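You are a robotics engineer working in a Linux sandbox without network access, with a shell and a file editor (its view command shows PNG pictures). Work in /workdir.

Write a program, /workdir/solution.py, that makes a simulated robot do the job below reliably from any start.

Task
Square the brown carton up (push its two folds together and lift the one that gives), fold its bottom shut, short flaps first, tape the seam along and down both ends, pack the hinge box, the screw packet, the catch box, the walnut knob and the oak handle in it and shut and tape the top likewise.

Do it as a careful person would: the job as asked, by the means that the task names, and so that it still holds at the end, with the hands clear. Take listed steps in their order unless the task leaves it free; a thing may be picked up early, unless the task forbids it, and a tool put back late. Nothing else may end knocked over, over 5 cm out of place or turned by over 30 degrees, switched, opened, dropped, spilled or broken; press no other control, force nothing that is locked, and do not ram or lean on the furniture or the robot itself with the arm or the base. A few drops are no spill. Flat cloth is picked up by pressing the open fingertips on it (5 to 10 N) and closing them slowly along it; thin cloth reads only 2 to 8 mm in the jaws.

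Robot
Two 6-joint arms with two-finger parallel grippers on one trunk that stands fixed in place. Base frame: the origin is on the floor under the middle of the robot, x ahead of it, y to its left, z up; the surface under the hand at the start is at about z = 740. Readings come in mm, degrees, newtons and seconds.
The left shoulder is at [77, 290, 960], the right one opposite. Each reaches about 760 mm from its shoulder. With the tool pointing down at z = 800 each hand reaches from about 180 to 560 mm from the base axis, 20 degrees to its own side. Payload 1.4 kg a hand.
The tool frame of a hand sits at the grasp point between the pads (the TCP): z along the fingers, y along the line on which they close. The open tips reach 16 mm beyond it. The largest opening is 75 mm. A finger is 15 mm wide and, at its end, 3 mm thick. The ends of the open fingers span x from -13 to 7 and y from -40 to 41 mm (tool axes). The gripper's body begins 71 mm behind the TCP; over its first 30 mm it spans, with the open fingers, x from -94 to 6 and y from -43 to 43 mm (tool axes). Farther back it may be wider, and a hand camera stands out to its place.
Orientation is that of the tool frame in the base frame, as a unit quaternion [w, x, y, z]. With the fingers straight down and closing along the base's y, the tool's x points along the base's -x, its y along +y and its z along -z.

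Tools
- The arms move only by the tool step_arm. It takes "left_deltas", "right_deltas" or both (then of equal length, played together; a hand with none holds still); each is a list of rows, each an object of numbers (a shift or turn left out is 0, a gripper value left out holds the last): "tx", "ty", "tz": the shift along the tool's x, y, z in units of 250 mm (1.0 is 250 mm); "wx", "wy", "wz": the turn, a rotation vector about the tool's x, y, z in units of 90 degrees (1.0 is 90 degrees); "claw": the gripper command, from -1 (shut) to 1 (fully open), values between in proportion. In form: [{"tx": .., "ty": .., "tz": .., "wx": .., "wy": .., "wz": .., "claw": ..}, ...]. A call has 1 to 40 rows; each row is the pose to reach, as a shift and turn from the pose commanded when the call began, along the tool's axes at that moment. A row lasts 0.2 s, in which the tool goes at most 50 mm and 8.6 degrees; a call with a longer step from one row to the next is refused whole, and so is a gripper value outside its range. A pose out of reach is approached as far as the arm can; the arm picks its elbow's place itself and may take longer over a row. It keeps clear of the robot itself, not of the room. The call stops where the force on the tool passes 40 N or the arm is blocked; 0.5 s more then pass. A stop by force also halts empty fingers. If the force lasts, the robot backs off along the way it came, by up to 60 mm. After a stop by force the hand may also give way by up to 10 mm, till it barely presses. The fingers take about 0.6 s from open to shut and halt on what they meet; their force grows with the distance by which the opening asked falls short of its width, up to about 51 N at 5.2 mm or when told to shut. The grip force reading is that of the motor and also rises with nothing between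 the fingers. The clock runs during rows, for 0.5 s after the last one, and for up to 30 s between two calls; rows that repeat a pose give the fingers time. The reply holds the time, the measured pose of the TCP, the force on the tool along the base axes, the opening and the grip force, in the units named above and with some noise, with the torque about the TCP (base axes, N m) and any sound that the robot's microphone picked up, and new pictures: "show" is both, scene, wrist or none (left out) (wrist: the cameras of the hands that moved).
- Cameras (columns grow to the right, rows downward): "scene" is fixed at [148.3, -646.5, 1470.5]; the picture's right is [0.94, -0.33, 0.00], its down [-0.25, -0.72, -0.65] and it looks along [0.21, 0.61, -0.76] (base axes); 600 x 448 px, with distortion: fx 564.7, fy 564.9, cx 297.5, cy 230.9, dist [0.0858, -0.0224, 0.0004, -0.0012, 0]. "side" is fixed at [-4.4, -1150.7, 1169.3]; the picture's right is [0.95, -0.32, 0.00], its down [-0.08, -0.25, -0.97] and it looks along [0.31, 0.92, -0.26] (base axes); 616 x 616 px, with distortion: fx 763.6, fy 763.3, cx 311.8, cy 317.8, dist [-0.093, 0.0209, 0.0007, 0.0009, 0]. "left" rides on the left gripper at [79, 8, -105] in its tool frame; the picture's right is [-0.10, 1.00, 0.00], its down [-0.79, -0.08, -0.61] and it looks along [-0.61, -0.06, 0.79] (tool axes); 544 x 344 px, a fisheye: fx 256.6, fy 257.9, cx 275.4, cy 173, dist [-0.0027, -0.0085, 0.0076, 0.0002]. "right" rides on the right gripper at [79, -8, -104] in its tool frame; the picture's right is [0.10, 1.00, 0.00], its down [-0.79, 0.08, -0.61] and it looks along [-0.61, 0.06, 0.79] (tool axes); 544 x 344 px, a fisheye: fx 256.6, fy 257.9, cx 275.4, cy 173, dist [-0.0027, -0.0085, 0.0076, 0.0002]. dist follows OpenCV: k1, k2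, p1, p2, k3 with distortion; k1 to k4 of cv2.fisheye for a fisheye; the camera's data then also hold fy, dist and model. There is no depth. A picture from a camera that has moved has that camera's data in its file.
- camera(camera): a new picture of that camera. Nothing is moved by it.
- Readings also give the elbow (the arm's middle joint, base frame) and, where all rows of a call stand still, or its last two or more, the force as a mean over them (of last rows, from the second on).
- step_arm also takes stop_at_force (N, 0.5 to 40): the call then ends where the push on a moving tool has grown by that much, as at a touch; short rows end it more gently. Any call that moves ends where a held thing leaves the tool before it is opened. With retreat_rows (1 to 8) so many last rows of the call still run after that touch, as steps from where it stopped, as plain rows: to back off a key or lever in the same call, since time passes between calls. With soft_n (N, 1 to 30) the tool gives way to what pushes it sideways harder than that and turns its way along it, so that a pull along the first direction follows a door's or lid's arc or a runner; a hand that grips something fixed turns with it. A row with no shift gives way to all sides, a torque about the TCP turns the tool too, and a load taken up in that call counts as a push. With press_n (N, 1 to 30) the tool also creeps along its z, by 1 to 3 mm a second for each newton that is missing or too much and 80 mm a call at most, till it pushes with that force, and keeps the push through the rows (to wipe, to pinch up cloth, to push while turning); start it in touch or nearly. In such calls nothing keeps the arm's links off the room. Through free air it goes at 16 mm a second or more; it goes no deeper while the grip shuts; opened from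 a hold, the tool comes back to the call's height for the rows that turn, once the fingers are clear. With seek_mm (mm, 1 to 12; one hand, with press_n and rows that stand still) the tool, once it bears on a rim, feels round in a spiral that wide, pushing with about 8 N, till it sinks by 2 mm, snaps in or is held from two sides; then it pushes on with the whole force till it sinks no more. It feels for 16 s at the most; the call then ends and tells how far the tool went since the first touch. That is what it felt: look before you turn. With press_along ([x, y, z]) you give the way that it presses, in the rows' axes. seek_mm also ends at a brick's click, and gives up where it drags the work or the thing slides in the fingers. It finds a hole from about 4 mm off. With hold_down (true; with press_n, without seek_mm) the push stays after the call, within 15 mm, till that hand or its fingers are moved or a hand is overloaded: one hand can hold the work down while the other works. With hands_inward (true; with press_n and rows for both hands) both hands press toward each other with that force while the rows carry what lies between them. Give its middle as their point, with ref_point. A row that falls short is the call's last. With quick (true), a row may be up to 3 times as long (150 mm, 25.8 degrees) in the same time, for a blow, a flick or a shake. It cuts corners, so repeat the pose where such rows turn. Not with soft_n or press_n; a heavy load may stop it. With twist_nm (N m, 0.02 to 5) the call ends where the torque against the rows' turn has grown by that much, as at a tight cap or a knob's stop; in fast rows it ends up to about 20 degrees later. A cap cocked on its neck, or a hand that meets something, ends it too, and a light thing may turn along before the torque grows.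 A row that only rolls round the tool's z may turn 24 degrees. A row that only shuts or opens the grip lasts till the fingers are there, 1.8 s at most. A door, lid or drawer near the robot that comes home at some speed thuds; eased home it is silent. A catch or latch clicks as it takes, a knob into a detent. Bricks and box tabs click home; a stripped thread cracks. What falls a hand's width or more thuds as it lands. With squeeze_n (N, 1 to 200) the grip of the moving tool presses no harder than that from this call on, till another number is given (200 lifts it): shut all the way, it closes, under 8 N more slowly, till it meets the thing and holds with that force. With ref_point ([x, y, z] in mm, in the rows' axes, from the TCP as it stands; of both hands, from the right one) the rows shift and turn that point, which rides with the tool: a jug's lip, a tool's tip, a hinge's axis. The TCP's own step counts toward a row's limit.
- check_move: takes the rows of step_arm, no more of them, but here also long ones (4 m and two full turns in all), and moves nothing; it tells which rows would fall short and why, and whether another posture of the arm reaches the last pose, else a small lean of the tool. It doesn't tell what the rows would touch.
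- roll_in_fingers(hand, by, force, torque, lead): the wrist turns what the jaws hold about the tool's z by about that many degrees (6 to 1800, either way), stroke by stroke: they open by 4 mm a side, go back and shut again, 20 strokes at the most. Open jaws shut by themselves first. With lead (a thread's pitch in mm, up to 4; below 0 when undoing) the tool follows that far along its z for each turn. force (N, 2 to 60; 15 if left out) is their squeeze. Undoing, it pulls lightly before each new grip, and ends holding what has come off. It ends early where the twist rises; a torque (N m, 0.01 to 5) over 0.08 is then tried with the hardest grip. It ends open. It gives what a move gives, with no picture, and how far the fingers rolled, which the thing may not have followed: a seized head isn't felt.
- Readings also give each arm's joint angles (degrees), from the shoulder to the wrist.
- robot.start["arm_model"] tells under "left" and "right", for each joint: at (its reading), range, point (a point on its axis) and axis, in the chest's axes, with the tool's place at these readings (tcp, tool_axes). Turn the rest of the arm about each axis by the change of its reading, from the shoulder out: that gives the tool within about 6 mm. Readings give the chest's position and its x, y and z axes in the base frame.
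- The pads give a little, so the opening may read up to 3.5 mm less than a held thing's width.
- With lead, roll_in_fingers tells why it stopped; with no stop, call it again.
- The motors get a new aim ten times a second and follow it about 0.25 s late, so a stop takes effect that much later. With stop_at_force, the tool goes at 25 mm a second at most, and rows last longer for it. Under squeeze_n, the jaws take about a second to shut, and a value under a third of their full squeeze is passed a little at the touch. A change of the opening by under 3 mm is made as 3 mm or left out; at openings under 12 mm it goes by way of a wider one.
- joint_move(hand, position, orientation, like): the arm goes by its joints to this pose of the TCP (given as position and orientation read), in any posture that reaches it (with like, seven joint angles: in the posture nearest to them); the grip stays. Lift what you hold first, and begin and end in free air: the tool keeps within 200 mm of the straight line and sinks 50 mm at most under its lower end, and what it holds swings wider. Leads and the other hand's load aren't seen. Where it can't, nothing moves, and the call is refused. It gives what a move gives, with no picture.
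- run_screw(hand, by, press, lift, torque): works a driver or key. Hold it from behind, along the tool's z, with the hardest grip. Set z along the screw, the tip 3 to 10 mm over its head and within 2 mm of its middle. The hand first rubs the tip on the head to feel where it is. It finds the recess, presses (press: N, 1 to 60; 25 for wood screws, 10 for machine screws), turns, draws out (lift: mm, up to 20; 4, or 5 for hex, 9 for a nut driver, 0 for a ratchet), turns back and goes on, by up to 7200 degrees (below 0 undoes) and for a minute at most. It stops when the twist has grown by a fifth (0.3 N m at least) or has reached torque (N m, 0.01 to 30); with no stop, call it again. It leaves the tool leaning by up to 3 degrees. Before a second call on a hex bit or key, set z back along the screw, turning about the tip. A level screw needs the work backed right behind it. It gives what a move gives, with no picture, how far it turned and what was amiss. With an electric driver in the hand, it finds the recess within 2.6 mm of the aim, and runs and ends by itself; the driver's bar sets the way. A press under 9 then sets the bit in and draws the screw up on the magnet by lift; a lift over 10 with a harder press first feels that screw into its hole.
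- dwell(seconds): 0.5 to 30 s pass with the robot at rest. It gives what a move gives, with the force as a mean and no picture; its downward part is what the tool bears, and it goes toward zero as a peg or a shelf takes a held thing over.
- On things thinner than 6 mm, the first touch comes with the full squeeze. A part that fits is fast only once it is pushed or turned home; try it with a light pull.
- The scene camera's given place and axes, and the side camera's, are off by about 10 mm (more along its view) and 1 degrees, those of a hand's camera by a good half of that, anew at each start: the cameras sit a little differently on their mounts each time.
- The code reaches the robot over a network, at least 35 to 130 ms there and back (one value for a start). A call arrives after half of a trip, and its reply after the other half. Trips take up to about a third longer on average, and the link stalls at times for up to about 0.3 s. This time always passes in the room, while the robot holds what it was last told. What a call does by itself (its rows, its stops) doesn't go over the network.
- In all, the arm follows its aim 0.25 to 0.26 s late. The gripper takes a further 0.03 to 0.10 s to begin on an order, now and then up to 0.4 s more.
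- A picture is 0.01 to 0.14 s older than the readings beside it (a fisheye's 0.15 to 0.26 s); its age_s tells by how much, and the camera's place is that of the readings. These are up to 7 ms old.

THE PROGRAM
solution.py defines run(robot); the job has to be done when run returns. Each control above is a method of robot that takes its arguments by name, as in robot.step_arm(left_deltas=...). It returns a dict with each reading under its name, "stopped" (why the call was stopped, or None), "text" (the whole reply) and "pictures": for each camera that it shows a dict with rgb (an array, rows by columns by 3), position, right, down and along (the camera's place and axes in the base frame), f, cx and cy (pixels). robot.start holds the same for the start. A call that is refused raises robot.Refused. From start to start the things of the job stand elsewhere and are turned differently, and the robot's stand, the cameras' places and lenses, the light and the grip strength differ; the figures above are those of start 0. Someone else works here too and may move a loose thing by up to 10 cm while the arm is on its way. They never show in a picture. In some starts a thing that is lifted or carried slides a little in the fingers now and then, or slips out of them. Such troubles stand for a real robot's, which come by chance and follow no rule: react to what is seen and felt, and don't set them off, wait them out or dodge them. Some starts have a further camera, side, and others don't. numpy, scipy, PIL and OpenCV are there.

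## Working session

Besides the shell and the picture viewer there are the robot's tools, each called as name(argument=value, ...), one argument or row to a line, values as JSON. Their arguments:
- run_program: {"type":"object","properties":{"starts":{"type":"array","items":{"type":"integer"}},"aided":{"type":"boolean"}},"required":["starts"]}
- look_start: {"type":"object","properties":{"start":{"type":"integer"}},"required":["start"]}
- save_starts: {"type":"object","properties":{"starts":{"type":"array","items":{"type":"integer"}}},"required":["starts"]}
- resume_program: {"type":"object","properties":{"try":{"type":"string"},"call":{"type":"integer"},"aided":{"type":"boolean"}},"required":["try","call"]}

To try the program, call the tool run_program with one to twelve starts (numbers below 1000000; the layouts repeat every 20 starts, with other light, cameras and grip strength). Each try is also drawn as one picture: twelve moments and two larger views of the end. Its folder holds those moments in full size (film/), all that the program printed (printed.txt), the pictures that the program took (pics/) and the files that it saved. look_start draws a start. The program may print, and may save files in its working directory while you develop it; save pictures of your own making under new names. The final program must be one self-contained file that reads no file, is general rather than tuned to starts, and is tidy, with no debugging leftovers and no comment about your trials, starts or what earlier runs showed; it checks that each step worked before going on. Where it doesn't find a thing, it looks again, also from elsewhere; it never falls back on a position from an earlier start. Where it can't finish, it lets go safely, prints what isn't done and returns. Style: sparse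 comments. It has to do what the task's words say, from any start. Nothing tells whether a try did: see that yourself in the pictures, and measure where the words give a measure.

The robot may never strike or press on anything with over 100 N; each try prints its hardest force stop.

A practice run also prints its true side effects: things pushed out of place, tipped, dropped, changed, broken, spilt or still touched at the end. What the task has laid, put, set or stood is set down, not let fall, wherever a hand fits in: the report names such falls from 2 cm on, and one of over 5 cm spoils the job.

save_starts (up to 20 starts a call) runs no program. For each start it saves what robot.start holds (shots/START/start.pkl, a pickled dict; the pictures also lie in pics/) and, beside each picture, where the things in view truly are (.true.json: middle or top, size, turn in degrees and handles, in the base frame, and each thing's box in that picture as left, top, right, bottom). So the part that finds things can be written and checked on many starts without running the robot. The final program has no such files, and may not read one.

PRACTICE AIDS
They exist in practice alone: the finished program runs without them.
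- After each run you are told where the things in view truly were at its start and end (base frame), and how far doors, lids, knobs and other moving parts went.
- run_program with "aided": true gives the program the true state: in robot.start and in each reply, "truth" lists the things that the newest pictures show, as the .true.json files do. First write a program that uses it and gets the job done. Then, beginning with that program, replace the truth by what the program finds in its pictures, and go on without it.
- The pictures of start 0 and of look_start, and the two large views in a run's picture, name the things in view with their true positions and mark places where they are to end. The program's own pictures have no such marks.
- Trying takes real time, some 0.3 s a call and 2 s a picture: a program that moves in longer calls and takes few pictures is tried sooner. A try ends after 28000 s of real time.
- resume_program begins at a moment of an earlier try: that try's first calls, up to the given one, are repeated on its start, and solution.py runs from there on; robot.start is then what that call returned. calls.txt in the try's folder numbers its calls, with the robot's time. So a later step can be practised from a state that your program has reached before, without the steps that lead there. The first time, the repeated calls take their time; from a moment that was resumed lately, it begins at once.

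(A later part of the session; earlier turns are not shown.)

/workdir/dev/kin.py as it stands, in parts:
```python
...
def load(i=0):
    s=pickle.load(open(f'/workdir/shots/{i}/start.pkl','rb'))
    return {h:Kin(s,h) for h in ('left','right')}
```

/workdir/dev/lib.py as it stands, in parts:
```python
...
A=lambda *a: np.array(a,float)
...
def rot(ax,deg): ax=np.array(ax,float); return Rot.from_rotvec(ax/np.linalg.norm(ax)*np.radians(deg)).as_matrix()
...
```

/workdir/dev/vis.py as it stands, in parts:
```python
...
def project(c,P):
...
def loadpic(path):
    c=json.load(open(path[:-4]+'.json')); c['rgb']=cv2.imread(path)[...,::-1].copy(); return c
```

View /workdir/v/m.png

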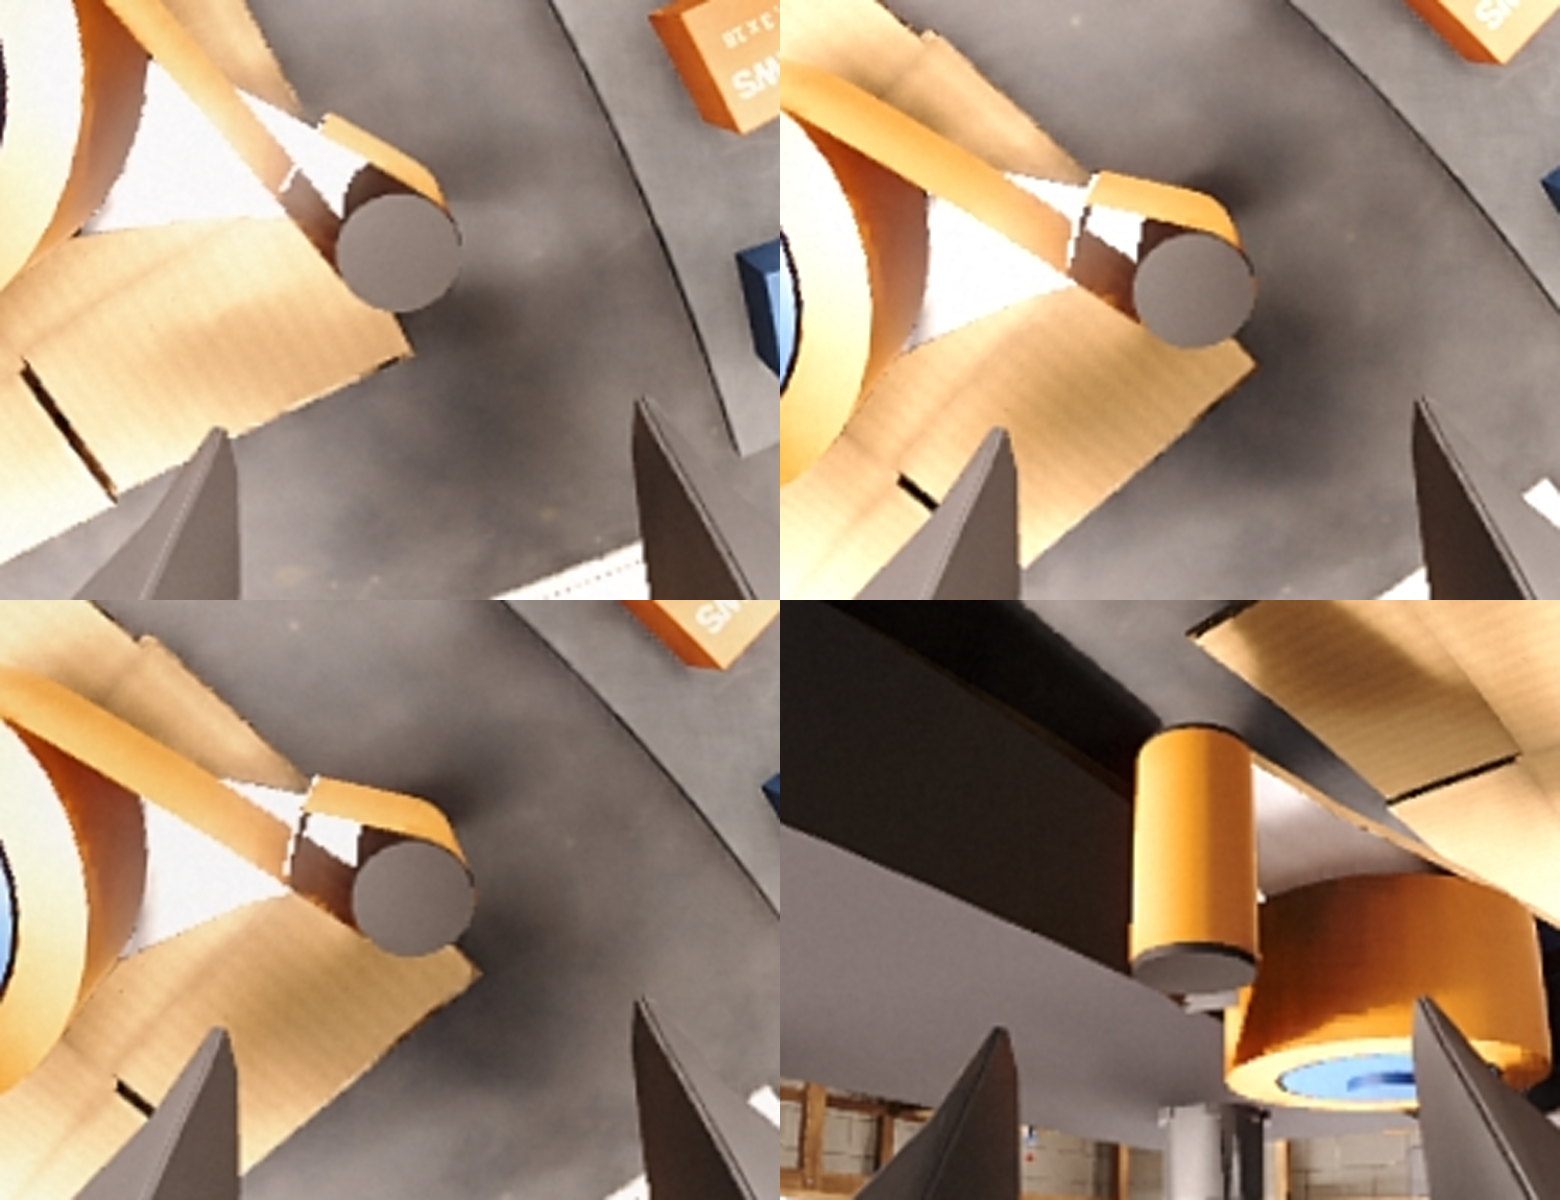

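```bash
cd /workdir; ls; ls runs; cat dev/lib.py; cat dev/kin.py; cat dev/vis.py; cat dev/mont.py
```

```text
dev
pics
runs
shots
solution.py
start0
v
002_start0
003_start0
004_start0
005_start0
006_start0
007_start1
008_start1
009_start1
010_start1
011_start1
012_start1
013_start1
014_start0
015_start0
import numpy as np, pickle, json, os, cv2, sys
from scipy.spatial.transform import Rotation as Rot, Slerp
from kin import *
np.set_printoptions(precision=1,suppress=True,linewidth=200)
A=lambda *a: np.array(a,float)
X,Y,Z=np.eye(3)
def q2R(q): return Rot.from_quat([q[1],q[2],q[3],q[0]]).as_matrix()
def R2q(R): x,y,z,w=Rot.from_matrix(R).as_quat(); return [float(w),float(x),float(y),float(z)]
def rot(ax,deg): ax=np.array(ax,float); return Rot.from_rotvec(ax/np.linalg.norm(ax)*np.radians(deg)).as_matrix()
DOWN=frame([0,0,-1],[-1,0,0])
def down(yaw): return rot(Z,yaw)@DOWN
HANDS=('left','right')
class Bot:
    def __init__(s,robot,resume=None):
        s.robot=robot; s.r=dict(robot.start); s.n=0; s.T={}
        s.kin=load(0); s.mem={}
        if resume:
            st=pickle.load(open(f'/workdir/runs/{resume[0]}/state/{resume[1]}.pkl','rb'))
            s.cmd=st['cmd']; s.n=st['n']; s.T=st['T']; s.mem=st['mem']; s.r=st['r']
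        else:
            s.cmd={h:s.pose(h) for h in HANDS}
        s.upd(robot.start,False)
    def upd(s,r,count=True):
        for k,v in r.items():
            if k!='pictures': s.r[k]=v
        if 'truth' in r:
            s.fresh={t['name'].replace('brown carton ','') for t in r['truth']}
            for t in r['truth']: s.T[t['name'].replace('brown carton ','')]=t
        if count: s.n+=1
        return r
    def save(s,label=''):
        os.makedirs('state',exist_ok=True)
        pickle.dump(dict(cmd=s.cmd,n=s.n,T=s.T,mem=s.mem,r=s.r),open(f'state/{s.n}.pkl','wb'))
        if label: print('## call',s.n,label)
    def pose(s,h): return np.array(s.r[h+'_position'],float),q2R(s.r[h+'_orientation'])
    def force(s,h): return np.array(s.r[h+'_wrist_force'])
    def q(s,h): return np.array(s.r[h+'_joint angles'])[[0,1,3,4,5,6]]
    def rep(s,h):
        p,R=s.pose(h); cp,cR=s.cmd[h]
        return f"{h[0]} p{p} e{p-cp} er{np.degrees(Rot.from_matrix(R@cR.T).as_rotvec())} F{s.force(h)} o{s.r[h+'_opening']} g{s.r[h+'_finger_force']} q{s.q(h).round().astype(int)}"
    def jm(s,h,p,R,like=None,v=True):
        kw={} if like is None else dict(like=like)
        r=s.upd(s.robot.joint_move(hand=h,position=[float(x) for x in p],orientation=R2q(R),**kw))
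        s.cmd[h]=(np.array(p,float),R)
        if v: print(s.n,'jm',s.rep(h),r['stopped'] or '')
        s.save(); return r
    def go(s,left=None,right=None,step=30,rstep=7,hold=1,v=True,**kw):
        """left/right: (p,R[,claw]) or lists of them, of equal length"""
        W={h:(w if isinstance(w,list) else [w]) for h,w in zip(HANDS,(left,right)) if w is not None}
        n=max(len(w) for w in W.values())
        seq={h:[] for h in W}; cur={h:s.cmd[h] for h in W}
        for i in range(n):
            tg={}
            for h,w in W.items():
                t=w[min(i,len(w)-1)]
                tg[h]=(cur[h][0] if t[0] is None else np.array(t[0],float),cur[h][1] if t[1] is None else t[1],t[2] if len(t)>2 else None)
            k=int(np.ceil(max(1,*[max(np.linalg.norm(tg[h][0]-cur[h][0])/step,np.degrees(Rot.from_matrix(tg[h][1]@cur[h][1].T).magnitude())/rstep) for h in W])-1e-6))
            for h in W:
                rv=Rot.from_matrix(tg[h][1]@cur[h][1].T).as_rotvec()
                for j in range(1,k+1):
                    seq[h].append((cur[h][0]+(tg[h][0]-cur[h][0])*j/k,Rot.from_rotvec(rv*j/k).as_matrix()@cur[h][1],tg[h][2]))
                cur[h]=tg[h][:2]
        for h in W: seq[h]+=[seq[h][-1]]*hold
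        N=len(next(iter(seq.values())))
        for a in range(0,N,40):
            args={}
            for h in W:
                p0,R0=s.cmd[h]; rows=[]
                for p,R,c in seq[h][a:a+40]:
                    t=R0.T@(p-p0)/250; w=Rot.from_matrix(R0.T@R).as_rotvec()/(np.pi/2)
                    row=dict(zip(('tx','ty','tz','wx','wy','wz'),map(float,np.r_[t,w])))
                    if c is not None: row['claw']=float(np.clip(c/37.5-1,-1,1))
                    rows.append(row)
                args[h+'_deltas']=rows
            r=s.upd(s.robot.step_arm(**args,**kw))
            extra=[l for l in r['text'].split('\n') if not l.startswith(('clock','left_','right_','chest','left joints allow','right joints allow'))]
            for h in W: s.cmd[h]=seq[h][min(a+40,N)-1][:2]
            if v or extra:
                print(s.n,'go',' | '.join(s.rep(h) for h in W),' ; '.join(extra))
            bad=r['stopped'] or any('short' in l for l in extra)
            if bad or 'press_n' in kw or 'soft_n' in kw:
                for h in W: s.cmd[h]=s.pose(h)
            s.save()
            if bad: break
        return r
    def grip(s,h,w,n=3,**kw): return s.go(**{h:(None,None,w)},hold=n,**kw)
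    def cam(s,c,name=None):
        r=s.upd(s.robot.camera(camera=c)); s.save()
        return r['pictures'][c]
    def dwell(s,t):
        r=s.upd(s.robot.dwell(seconds=t)); s.save(); return r
    def carton(s):
        c=s.T.get('brown carton',{})
        o=f"   C {c.get('centre')} yaw{c.get('yaw')} tilt{c.get('tilt')}{'' if 'brown carton' in s.fresh else '(old)'} "
        for k,t in sorted(s.T.items(),key=lambda kv:kv[0].split()[::-1]):
            if 'now' in t: o+=''.join(w[0] for w in k.split())+f"={t['now']:.0f}{'' if k in s.fresh else '?'} "
        return o
def lean(az,tilt,roll=0):
    """tool z leans by tilt from straight down toward azimuth az; at roll 0 tool x points back (camera underneath)"""
    return rot(Z,az)@rot(Y,-tilt)@DOWN@rot(Z,roll)
def tcp(tip,R): return np.array(tip,float)-16*R[:,2]
KP=A(300,200,150,13,13.5,10)
def loaded(b,h,tip,R,F,claw=None):
    """command that puts the tip at `tip` while it pushes with F"""
    k=b.kin[h]; q,e=k.ik(tcp(tip,R),R,b.q(h))
    if e>2: print('IK!',h,round(e,1),q)
    p,RR,P,Ax=k.fk(q,True)
    tau=np.cross(Ax,(np.array(tip)-P)/1000)@np.array(F,float)
    p2,R2=k.fk(q+np.degrees(tau/KP))
    return (p2+tcp(tip,R)-p,R2@RR.T@R,claw)
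def tipof(b,h):
    p,R=b.pose(h); return p+16*R[:,2]
import numpy as np, pickle
from scipy.spatial.transform import Rotation as Rot
def rodr(a, t):
    K=np.array([[0,-a[2],a[1]],[a[2],0,-a[0]],[-a[1],a[0],0]])
    return np.eye(3)+np.sin(t)*K+(1-np.cos(t))*K@K
class Kin:
    def __init__(s, start, hand):
        m=start['arm_model'][hand]
        s.idx=[i for i,r in enumerate(m['range']) if r[1]>r[0]]
        s.at=np.array(m['at'])[s.idx]; s.rng=np.array(m['range'])[s.idx]
        c=np.array(start['chest position'])
        s.pt=np.array(m['point'])[s.idx]+c
        s.ax=np.array(m['axis'])[s.idx]; s.ax/=np.linalg.norm(s.ax,axis=1)[:,None]
        s.tcp=np.array(m['tcp'])+c; s.R=Rot.from_matrix(np.array(m['tool_axes']).T).as_matrix()
    def fk(s,q,full=False):
        R=np.eye(3); t=np.zeros(3); P=[];A=[]
        for i in range(6):
            P.append(R@s.pt[i]+t); A.append(R@s.ax[i])
            r=rodr(s.ax[i],np.radians(q[i]-s.at[i]))
            t=t+R@(s.pt[i]-r@s.pt[i]); R=R@r
        p=R@s.tcp+t; Rt=R@s.R
        return (p,Rt,np.array(P),np.array(A)) if full else (p,Rt)
    def ik(s,p,R,q0=None,it=60,margin=0):
        q=np.array(s.at if q0 is None else q0,float)
        for k in range(it):
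            pp,RR,P,A=s.fk(q,True)
            e=np.r_[p-pp,200*Rot.from_matrix(R@RR.T).as_rotvec()]
            if np.linalg.norm(e)<0.05: break
            J=np.vstack([np.cross(A,pp-P).T,200*A.T])
            dq=np.degrees(np.linalg.solve(J.T@J+100*np.eye(6),J.T@e))
            dq*=min(1,20/np.abs(dq).max())
            q=np.clip(q+dq,s.rng[:,0]+margin,s.rng[:,1]-margin)
        return q,np.linalg.norm(e)
def frame(z,x):
    z=np.array(z,float); z/=np.linalg.norm(z); x=np.array(x,float); x-=z*(x@z); x/=np.linalg.norm(x)
    return np.column_stack([x,np.cross(z,x),z])
def load(i=0):
    s=pickle.load(open(f'/workdir/shots/{i}/start.pkl','rb'))
    return {h:Kin(s,h) for h in ('left','right')}
import numpy as np, cv2, json, pickle
def project(c,P):
    P=np.asarray(P,float); d=P-np.asarray(c['position'])
    x,y,z=d@np.asarray(c['right']),d@np.asarray(c['down']),d@np.asarray(c['along'])
    k=c['dist']
    if c['model']=='fisheye':
        r=np.hypot(x,y)+1e-9; th=np.arctan2(r,z); t2=th*th
        s=th*(1+t2*(k[0]+t2*(k[1]+t2*(k[2]+t2*k[3]))))/r
        u,v=x*s,y*s; ok=th<1.3
    else:
        ok=z>1; z=np.where(ok,z,1); a,b=x/z,y/z; r2=a*a+b*b; ok&=r2<0.9
        g=1+r2*(k[0]+r2*(k[1]+r2*k[4]))
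        u=a*g+2*k[2]*a*b+k[3]*(r2+2*a*a); v=b*g+k[2]*(r2+2*b*b)+2*k[3]*a*b
    uv=np.stack([c['f']*u+c['cx'],c['fy']*v+c['cy']],-1)
    return np.where(ok[...,None],uv,-1e4)
def ray(c,uv):
    uv=np.asarray(uv,float); sh=uv.shape[:-1]; p=uv.reshape(-1,1,2)
    K=np.array([[c['f'],0,c['cx']],[0,c['fy'],c['cy']],[0,0,1]])
    if c['model']=='fisheye':
        m=(p[:,0]-[c['cx'],c['cy']])/[c['f'],c['fy']]; rd=np.linalg.norm(m,axis=1)+1e-12; th=rd.copy(); k=c['dist']
        for _ in range(6): t2=th*th; th=rd/(1+t2*(k[0]+t2*(k[1]+t2*(k[2]+t2*k[3]))))
        d=np.c_[m/rd[:,None]*np.sin(th)[:,None],np.cos(th)]
    else:
        m=cv2.undistortPoints(p,K,np.array(c['dist'],float))[:,0]; d=np.c_[m,np.ones(len(m))]
    d=d@np.array([c['right'],c['down'],c['along']]); d/=np.linalg.norm(d,axis=1)[:,None]
    return d.reshape(*sh,3)
def onplane(c,uv,z):
    d=ray(c,uv); o=np.asarray(c['position']); return o+d*((z-o[2])/d[...,2])[...,None]
def ortho(c,z=740,xr=(0,900),yr=(-750,550),res=2):
    xs=np.arange(xr[1],xr[0],-res); ys=np.arange(yr[1],yr[0],-res)
    P=np.stack(np.broadcast_arrays(xs[:,None],ys[None,:],z),-1).astype(float)
    uv=project(c,P).astype(np.float32)
    return cv2.remap(c['rgb'],uv[...,0],uv[...,1],cv2.INTER_LINEAR)
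def loadpic(path):
    c=json.load(open(path[:-4]+'.json')); c['rgb']=cv2.imread(path)[...,::-1].copy(); return c
import sys,glob,cv2,numpy as np
# mont.py run pattern [cols] [scale] [from]
run=sorted(glob.glob('/workdir/runs/*'))[-1] if sys.argv[1]=='-' else glob.glob(f'/workdir/runs/{sys.argv[1]}*')[0]
pats=sys.argv[2].split(',')
cols=int(sys.argv[3]) if len(sys.argv)>3 else 3
sc=float(sys.argv[4]) if len(sys.argv)>4 else 1
fr=int(sys.argv[5]) if len(sys.argv)>5 else 1
to=int(sys.argv[6]) if len(sys.argv)>6 else 1e9
fs=sorted({f for p in pats for f in glob.glob(f'{run}/pics/*{p}*.png')},key=lambda f:(int(f.split('/')[-1].split('_')[0]),f))
fs=[f for f in fs if fr<=int(f.split('/')[-1].split('_')[0])<=to]
ims=[]
for f in fs:
    im=cv2.imread(f); sc=float(sys.argv[4])*(0.5584 if 'side' in f else 0.768 if 'scene' in f else 1); im=cv2.resize(im,None,fx=sc,fy=sc,interpolation=cv2.INTER_CUBIC if sc>1 else cv2.INTER_AREA)
    cv2.putText(im,f.split('/')[-1][:-4],(4,16),0,0.55,(0,255,255),2); ims.append(im)
rows=[ims[i:i+cols] for i in range(0,len(ims),cols)]
W=max(sum(i.shape[1] for i in r) for r in rows)
out=[]
for r in rows:
    o=np.zeros((max(i.shape[0] for i in r),W,3),np.uint8); x=0
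    for im in r: o[:im.shape[0],x:x+im.shape[1]]=im; x+=im.shape[1]
    out.append(o)
out=np.vstack(out)
cv2.imwrite('/workdir/v/m.png',out); print(run,len(fs),out.shape)
```

```bash
cd /workdir; cat solution.py; ls dev; cat shots/0/pics/000_scene.true.json | head -c 5000
```

```text
import sys; sys.path.insert(0,'/workdir/dev')
from lib import *
def run(robot):
    b=Bot(robot,('014_start0',15))
    b.go(right=(A(300,-200,820),down(85))); b.cam('side'); g=b.T['blue tape gun']; print(g)
    head=A(*g['centre'])+rot(Z,g['yaw'])@A(135,-40,25)
    for R in (down(-10),down(-70),lean(-60,35)):
        b.go(left=(head-R@A(35,0,38),R,75)); b.cam('left')
    b.go(left=(A(330,200,900),down(0)))
    b.go(right=(A(300,-200,860),down(120))); b.cam('side'); g=b.T['blue tape gun']; print(g)
    head=A(*g['centre'])+rot(Z,g['yaw'])@A(135,-40,0)
    R=lean(-120,45); b.go(left=(head-R@A(35,0,50),R,75)); b.cam('left')
__pycache__
fitk.py
kin.py
lib.py
mont.py
vis.py
{"time_s": 0.0, "things": [{"name": "brown carton", "centre": [326.0, -127.0, 742.0], "size": [190.0, 96.0, 4.0], "yaw": -79.0, "tilt": 0, "foot_top_z": [740.0, 743.0]}, {"name": "hinge box", "centre": [421.0, 144.0, 761.0], "size": [80.0, 42.0, 26.0], "yaw": -81.0, "tilt": 0, "foot_top_z": [748.0, 774.0], "box": [288, 139, 295, 150]}, {"name": "brown carton inside", "top": [284.0, -135.0, 808.0], "size": [178.0, 118.0], "yaw": -79.0}, {"name": "screw packet", "centre": [331.0, 116.0, 763.0], "size": [56.0, 40.0, 30.0], "yaw": -70.0, "tilt": 0, "foot_top_z": [748.0, 778.0], "box": [242, 139, 279, 177]}, {"name": "catch box", "centre": [307.0, 216.0, 759.0], "size": [60.0, 32.0, 22.0], "yaw": -77.0, "tilt": 0, "foot_top_z": [748.0, 770.0], "box": [218, 114, 248, 145]}, {"name": "walnut knob", "centre": [395.0, 251.0, 765.0],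 "size": [38.0, 38.0, 34.0], "yaw": -165.0, "tilt": 0, "foot_top_z": [748.0, 782.0], "box": [261, 96, 269, 117]}, {"name": "oak handle", "centre": [327.0, 321.0, 760.0], "size": [90.0, 18.0, 25.0], "yaw": -159.0, "tilt": 0, "foot_top_z": [748.0, 773.0], "box": [213, 89, 250, 111]}, {"name": "fittings board", "centre": [354.0, 220.0, 744.0], "size": [210.0, 300.0, 8.0], "yaw": -165.0, "tilt": 0, "foot_top_z": [740.0, 748.0], "box": [175, 83, 295, 197]}, {"name": "brown carton left wall", "centre": [320.0, -97.0, 748.0], "moves": "turns", "axis": [-0.98, -0.18, 0.0], "pivot": [332.0, -161.0, 748.0], "now": 2.0, "shut_open": [90.0, 0.0], "box": [249, 216, 338, 292]}, {"name": "brown carton left bottom flap", "centre": [244.0, -112.0, 748.0], "handles": [[223.0, -137.0, 749.0]], "moves": "turns", "axis": [0.18, -0.98, 0.03], "pivot": [277.0, -106.0, 748.0], "now": 0.0, "shut_open": [90.0, 0.0], "box": [214, 237, 287, 310]}, {"name": "brown carton front bottom flap", "centre": [246.0, -142.0, 742.0], "handles": [[216.0, -116.0, 742.0]], "moves": "turns", "axis": [-0.18, 0.98, 0.0], "pivot": [278.0, -136.0, 742.0], "now": 0.0, "shut_open": [90.0, 0.0], "box": [211, 255, 285, 347]}, {"name": "brown carton back wall", "centre": [349.0, -255.0, 750.0], "moves": "turns", "axis": [-0.98, -0.18, 0.0], "pivot": [367.0, -348.0, 748.0], "now": 178.0, "shut_open": [90.0, 0.0], "box": [285, 267, 417, 401]}, {"name": "brown carton back bottom flap", "centre": [269.0, -270.0, 750.0], "handles": [[251.0, -304.0, 750.0]], "moves": "turns", "axis": [0.18, -0.98, 0.0], "pivot": [302.0, -264.0, 750.0], "now": 0.0, "shut_open": [90.0, 0.0], "box": [247, 295, 355, 423]}, {"name": "brown carton left top flap", "centre": [396.0, -83.0, 748.0], "handles": [[420.0, -79.0, 748.0]], "moves": "turns", "axis":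 [-0.18, 0.98, -0.03], "pivot": [364.0, -89.0, 748.0], "now": 0.0, "shut_open": [90.0, 0.0], "box": [297, 202, 373, 267]}, {"name": "brown carton front top flap", "centre": [406.0, -112.0, 742.0], "handles": [[430.0, -108.0, 742.0]], "moves": "turns", "axis": [0.18, -0.98, 0.0], "pivot": [373.0, -118.0, 742.0], "now": 0.0, "shut_open": [90.0, 0.0], "box": [333, 204, 374, 268]}, {"name": "brown carton right wall", "centre": [355.0, -285.0, 744.0], "moves": "turns", "axis": [-0.98, -0.18, 0.0], "pivot": [343.0, -220.0, 743.0], "now": 2.0, "shut_open": [90.0, 0.0], "box": [359, 368, 414, 401]}]}
```

View /workdir/start0/pics/000_scene.png

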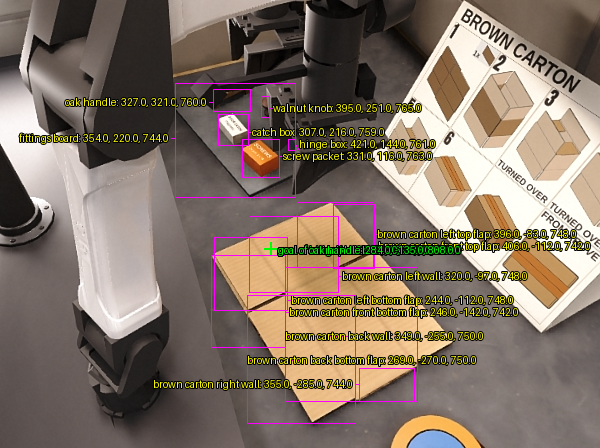

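View /workdir/start0/pics/000_side.png

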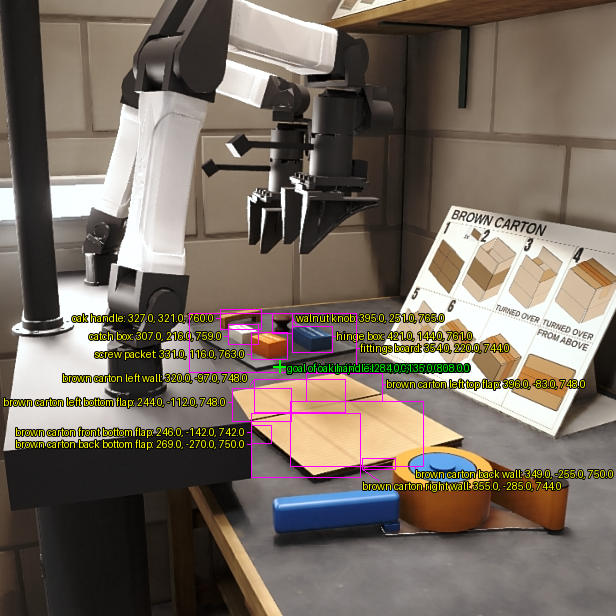

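```bash
cd /workdir; ls runs/015_start0/pics runs/014_start0/pics; python dev/mont.py 015 left 2 1
```

```text
runs/014_start0/pics:
000_left.json
000_left.png
000_right.json
000_right.png
000_scene.json
000_scene.png
000_side.json
000_side.png
002_right.json
002_right.png
004_right.json
004_right.png
007_right.json
007_right.png
009_right.json
009_right.png
011_right.json
011_right.png
014_right.json
014_right.png
016_side.json
016_side.png
017_left.json
017_left.png

runs/015_start0/pics:
018_left.json
018_left.png
020_side.json
020_side.png
023_left.json
023_left.png
025_left.json
025_left.png
027_left.json
027_left.png
031_side.json
031_side.png
033_left.json
033_left.png
/workdir/runs/015_start0 5 (1032, 1088, 3)
```

View /workdir/v/m.png

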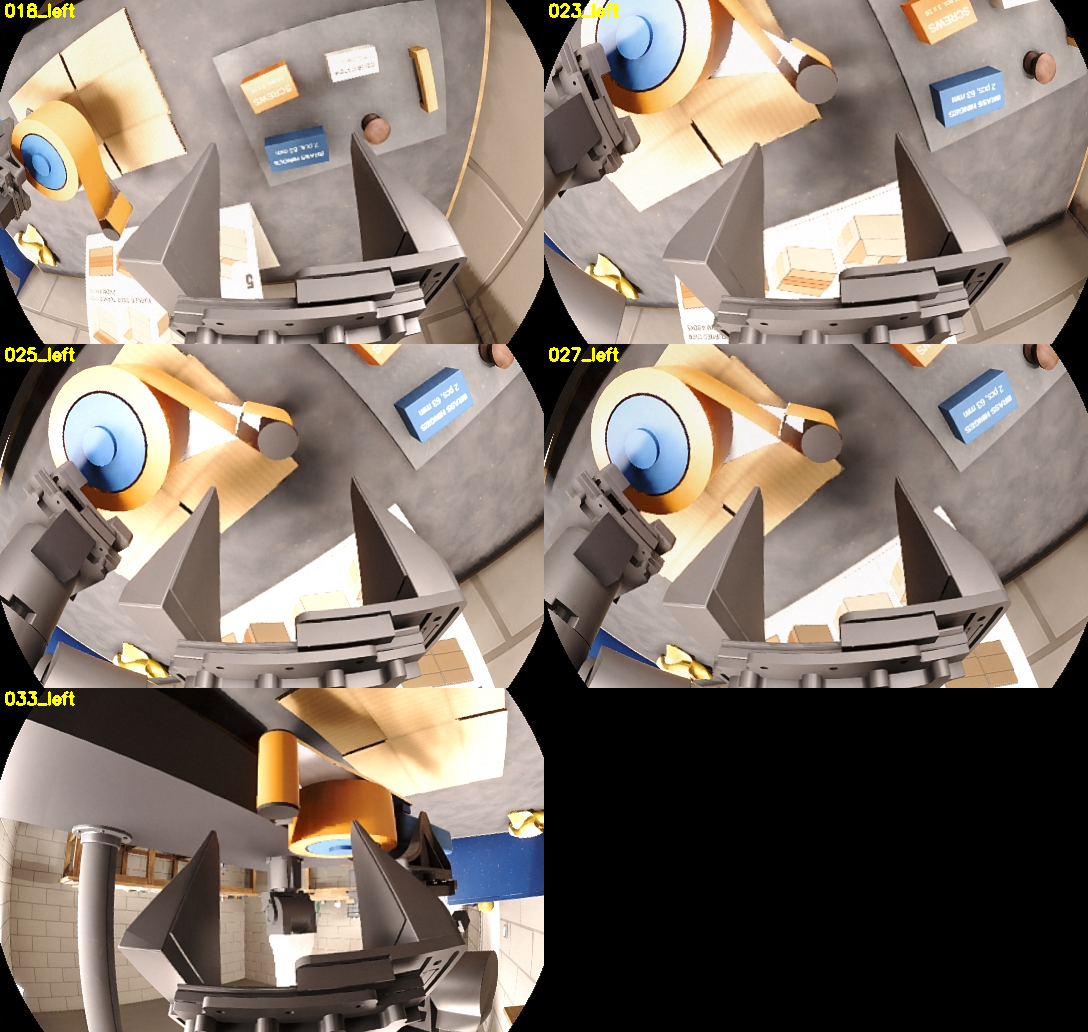

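```bash
cd /workdir; python - <<'E'
import cv2,numpy as np
a=cv2.imread('runs/015_start0/pics/025_left.png')[10:130,150:330]
b=cv2.imread('runs/015_start0/pics/023_left.png')[0:120,150:330]
c=cv2.imread('runs/015_start0/pics/018_left.png')[140:260,20:200]
d=cv2.imread('runs/014_start0/pics/004_right.png')
o=np.hstack([cv2.resize(x,None,fx=3,fy=3,interpolation=cv2.INTER_CUBIC) for x in (a,b)])
o2=np.hstack([cv2.resize(c,None,fx=3,fy=3,interpolation=cv2.INTER_CUBIC),cv2.resize(d,(540,360))])
cv2.imwrite('v/m.png',np.vstack([o,o2]))
E
```

```text
(no output)
```

View /workdir/v/m.png

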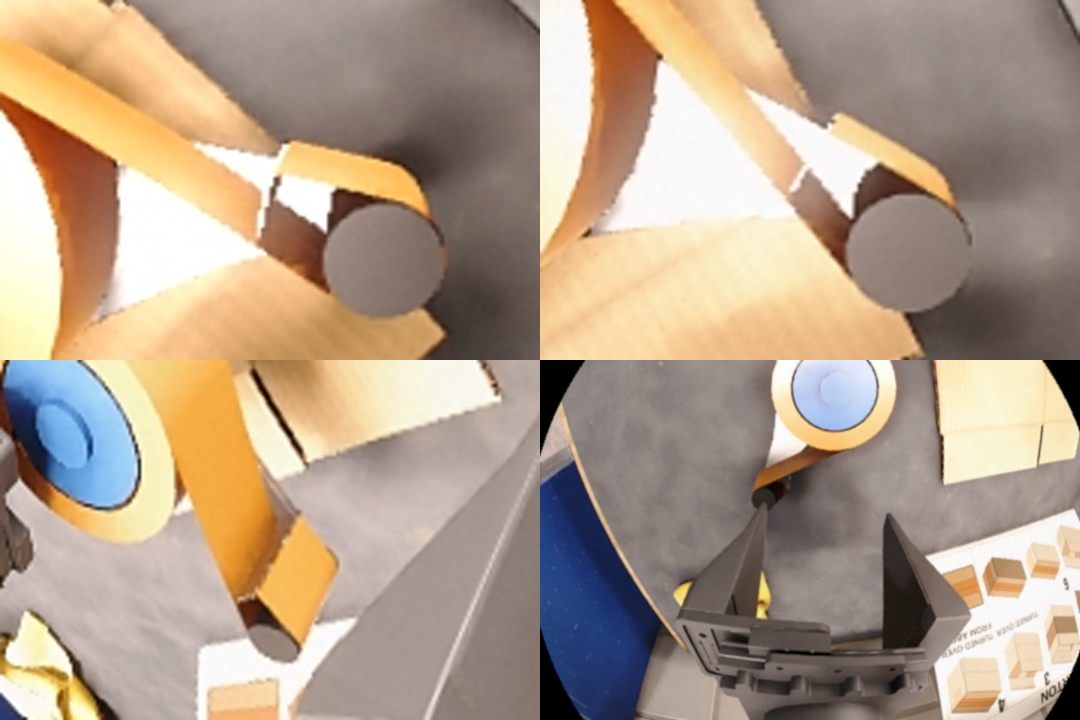

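```bash
cd /workdir; cat runs/015_start0/printed.txt | cut -c1-400; cat runs/014_start0/printed.txt | cut -c1-300; python - <<'E'
import json
for t in json.load(open('shots/0/pics/000_side.true.json'))['things']:
    if 'gun' in t['name']: print(t)
E
```

```text
16 go r p[ 301.  -203.9  819.2] e[ 1.  -3.9 -0.8] er[-0.8 -0.1 -0.3] F[-0.5  0.1 -2.2] o22.1 g50.9 q[ 30  14 128  38  91 -55] 
{'name': 'blue tape gun', 'centre': [291.0, -142.0, 824.0], 'size': [307.0, 125.0, 58.0], 'yaw': 84.0, 'tilt': 1, 'foot_top_z': [792.0, 857.0], 'handles': [[299.0, -237.0, 826.0]]}
18 go l p[379.5 -20.2 887.4] e[ 0.1 -2.2  0.4] er[-0.5 -0.3  0.1] F[-3.2  2.9 -1.2] o75.0 g0.1 q[42 54 46 79 90 32] 
20 go l p[371.8 -26.3 886.5] e[14.9 18.5 -0.5] er[-0.1  0.1 42.6] F[ 3.8 -4.2 -0.8] o75.0 g0.0 q[45 57 41 82 90 17] left hand out of reach, approached as far as the arm can: row 4 (row 4: the arm would meet the other arm; short by 5.0 mm and 9.0 degrees)
22 go l p[371.7 -26.  886.1] e[ 23.4  -8.1 -14.1] er[24.4 25.8 31.5] F[ 0.8 -1.4 -0.5] o75.0 g0.2 q[45 57 41 82 90 17] left hand out of reach, approached as far as the arm can: row 1 (row 1: the arm would meet the other arm; short by 4.0 mm and 7.0 degrees)
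24 go l p[332.2 200.1 901.7] e[2.2 0.1 1.7] er[ 0.3  0.1 -0.3] F[ 4.1 -0.4 -0.1] o75.0 g0.1 q[ 18  16 105  60  90  17] 
25 go r p[ 302.1 -201.6  859. ] e[ 2.1 -1.6 -1. ] er[-0.8 -0.6 -0.2] F[ 0.4  0.3 -4.1] o22.1 g51.4 q[ 32   4 129  46  91 -87] 
{'name': 'blue tape gun', 'centre': [255.0, -159.0, 863.0], 'size': [307.0, 125.0, 58.0], 'yaw': 119.0, 'tilt': 0, 'foot_top_z': [834.0, 893.0], 'handles': [[315.0, -232.0, 864.0]]}
27 go l p[231.5 -13.1 923.2] e[ 1.7 -0.8  0.1] er[ 0.2 -0.3  0.3] F[-0.6 -0.4 -0.2] o75.0 g0.1 q[ 48   8 114  41  48 -65] 
1 jm r p[ 330.1 -481.   960.5] e[ 0.1 -1.   0.5] er[-0.1  0.1 -0.1] F[-1.6  0.5 -1.3] o75.0 g0.0 q[-31  21  85  75  90 -24] 
3 go r p[ 429.9 -495.2  900.9] e[-0.1 -0.2  0.9] er[-0.4 -0.1  0.1] F[-2.9  1.  -0.4] o75.0 g0.1 q[-26  45  60  75  90 -19] 
{'name': 'blue tape gun', 'centre': [329.0, -476.0, 769.0], 'size': [307.0, 125.0, 58.0], 'yaw': -7.0, 'tilt': 0, 'foot_top_z': [740.0, 798.0], 'handles': [[234.0, -482.0, 769.0]]}
5 go r p[ 257.8 -484.5  889.2] e[-1.   0.5  0.2] er[-0.1  0.6 -0.2] F[ 0.7  0.4 -0.3] o75.0 g0.0 q[-38  12 113  56  90 -31] 
7 go r p[ 258.4 -485.1  762.8] e[-0.4 -0.1 -0.2] er[-0.4  0.3  0.1] F[-0.3 -0.4  0.3] o75.0 g0.1 q[-38  28 125  27  90 -31] 
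9 go r p[ 258.7 -486.9  763.1] e[-0.1 -1.9  0.1] er[-0.8  0.2 -0.2] F[0.  0.6 2.3] o22.1 g50.7 q[-38  28 125  27  91 -31] 
11 go r p[ 255.9 -484.   887.6] e[-2.9  1.  -1.4] er[-0.   1.2 -0.3] F[-0.7 -0.1 -5.4] o22.1 g51.0 q[-38  12 113  56  91 -31] 
{'name': 'blue tape gun', 'centre': [329.0, -466.0, 891.0], 'size': [307.0, 125.0, 58.0], 'yaw': -8.0, 'tilt': 2, 'foot_top_z': [855.0, 926.0], 'handles': [[234.0, -471.0, 894.0]]}
13 go r p[ 288.1 -233.2  859.1] e[-1.9 -3.2 -0.9] er[-0.9  0.5 -0.4] F[-1.7 -0.1 -4.2] o22.1 g50.9 q[ 22   8 125  48  91 -30] 
{'name': 'blue tape gun', 'centre': [315.0, -173.0, 864.0], 'size': [307.0, 125.0, 58.0], 'yaw': 52.0, 'tilt': 2, 'foot_top_z': [828.0, 899.0], 'handles': [[271.0, -257.0, 867.0]]}
```

```bash
cd /workdir; python - <<'E'
import sys; sys.path.insert(0,'dev')
from vis import *
from lib import rot,Z,A
def og(c,cen,yaw,z,xr=(-170,170),yr=(-90,90),res=0.33):
    xs=np.arange(xr[0],xr[1],res); ys=np.arange(yr[1],yr[0],-res)
    P=np.stack(np.broadcast_arrays(xs[None,:],ys[:,None],z),-1)@rot(Z,yaw).T+cen
    uv=project(c,P).astype(np.float32)
    o=cv2.remap(c['rgb'],uv[...,0],uv[...,1],cv2.INTER_CUBIC)[...,::-1].copy()
    for x in range(-150,170,50): cv2.line(o,(int((x-xr[0])/res),0),(int((x-xr[0])/res),o.shape[0]),(0,255,0),1)
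    for y in range(-50,90,50): cv2.line(o,(0,int((yr[1]-y)/res)),(o.shape[1],int((yr[1]-y)/res)),(0,255,0),1)
    return o
a=og(loadpic('runs/015_start0/pics/025_left.png'),A(291,-142,824),84,26)
b=og(loadpic('runs/014_start0/pics/002_right.png'),A(329,-476,769),-7,26)
cv2.imwrite('v/m.png',np.vstack([a,b]))
E
```

```text
(no output)
```

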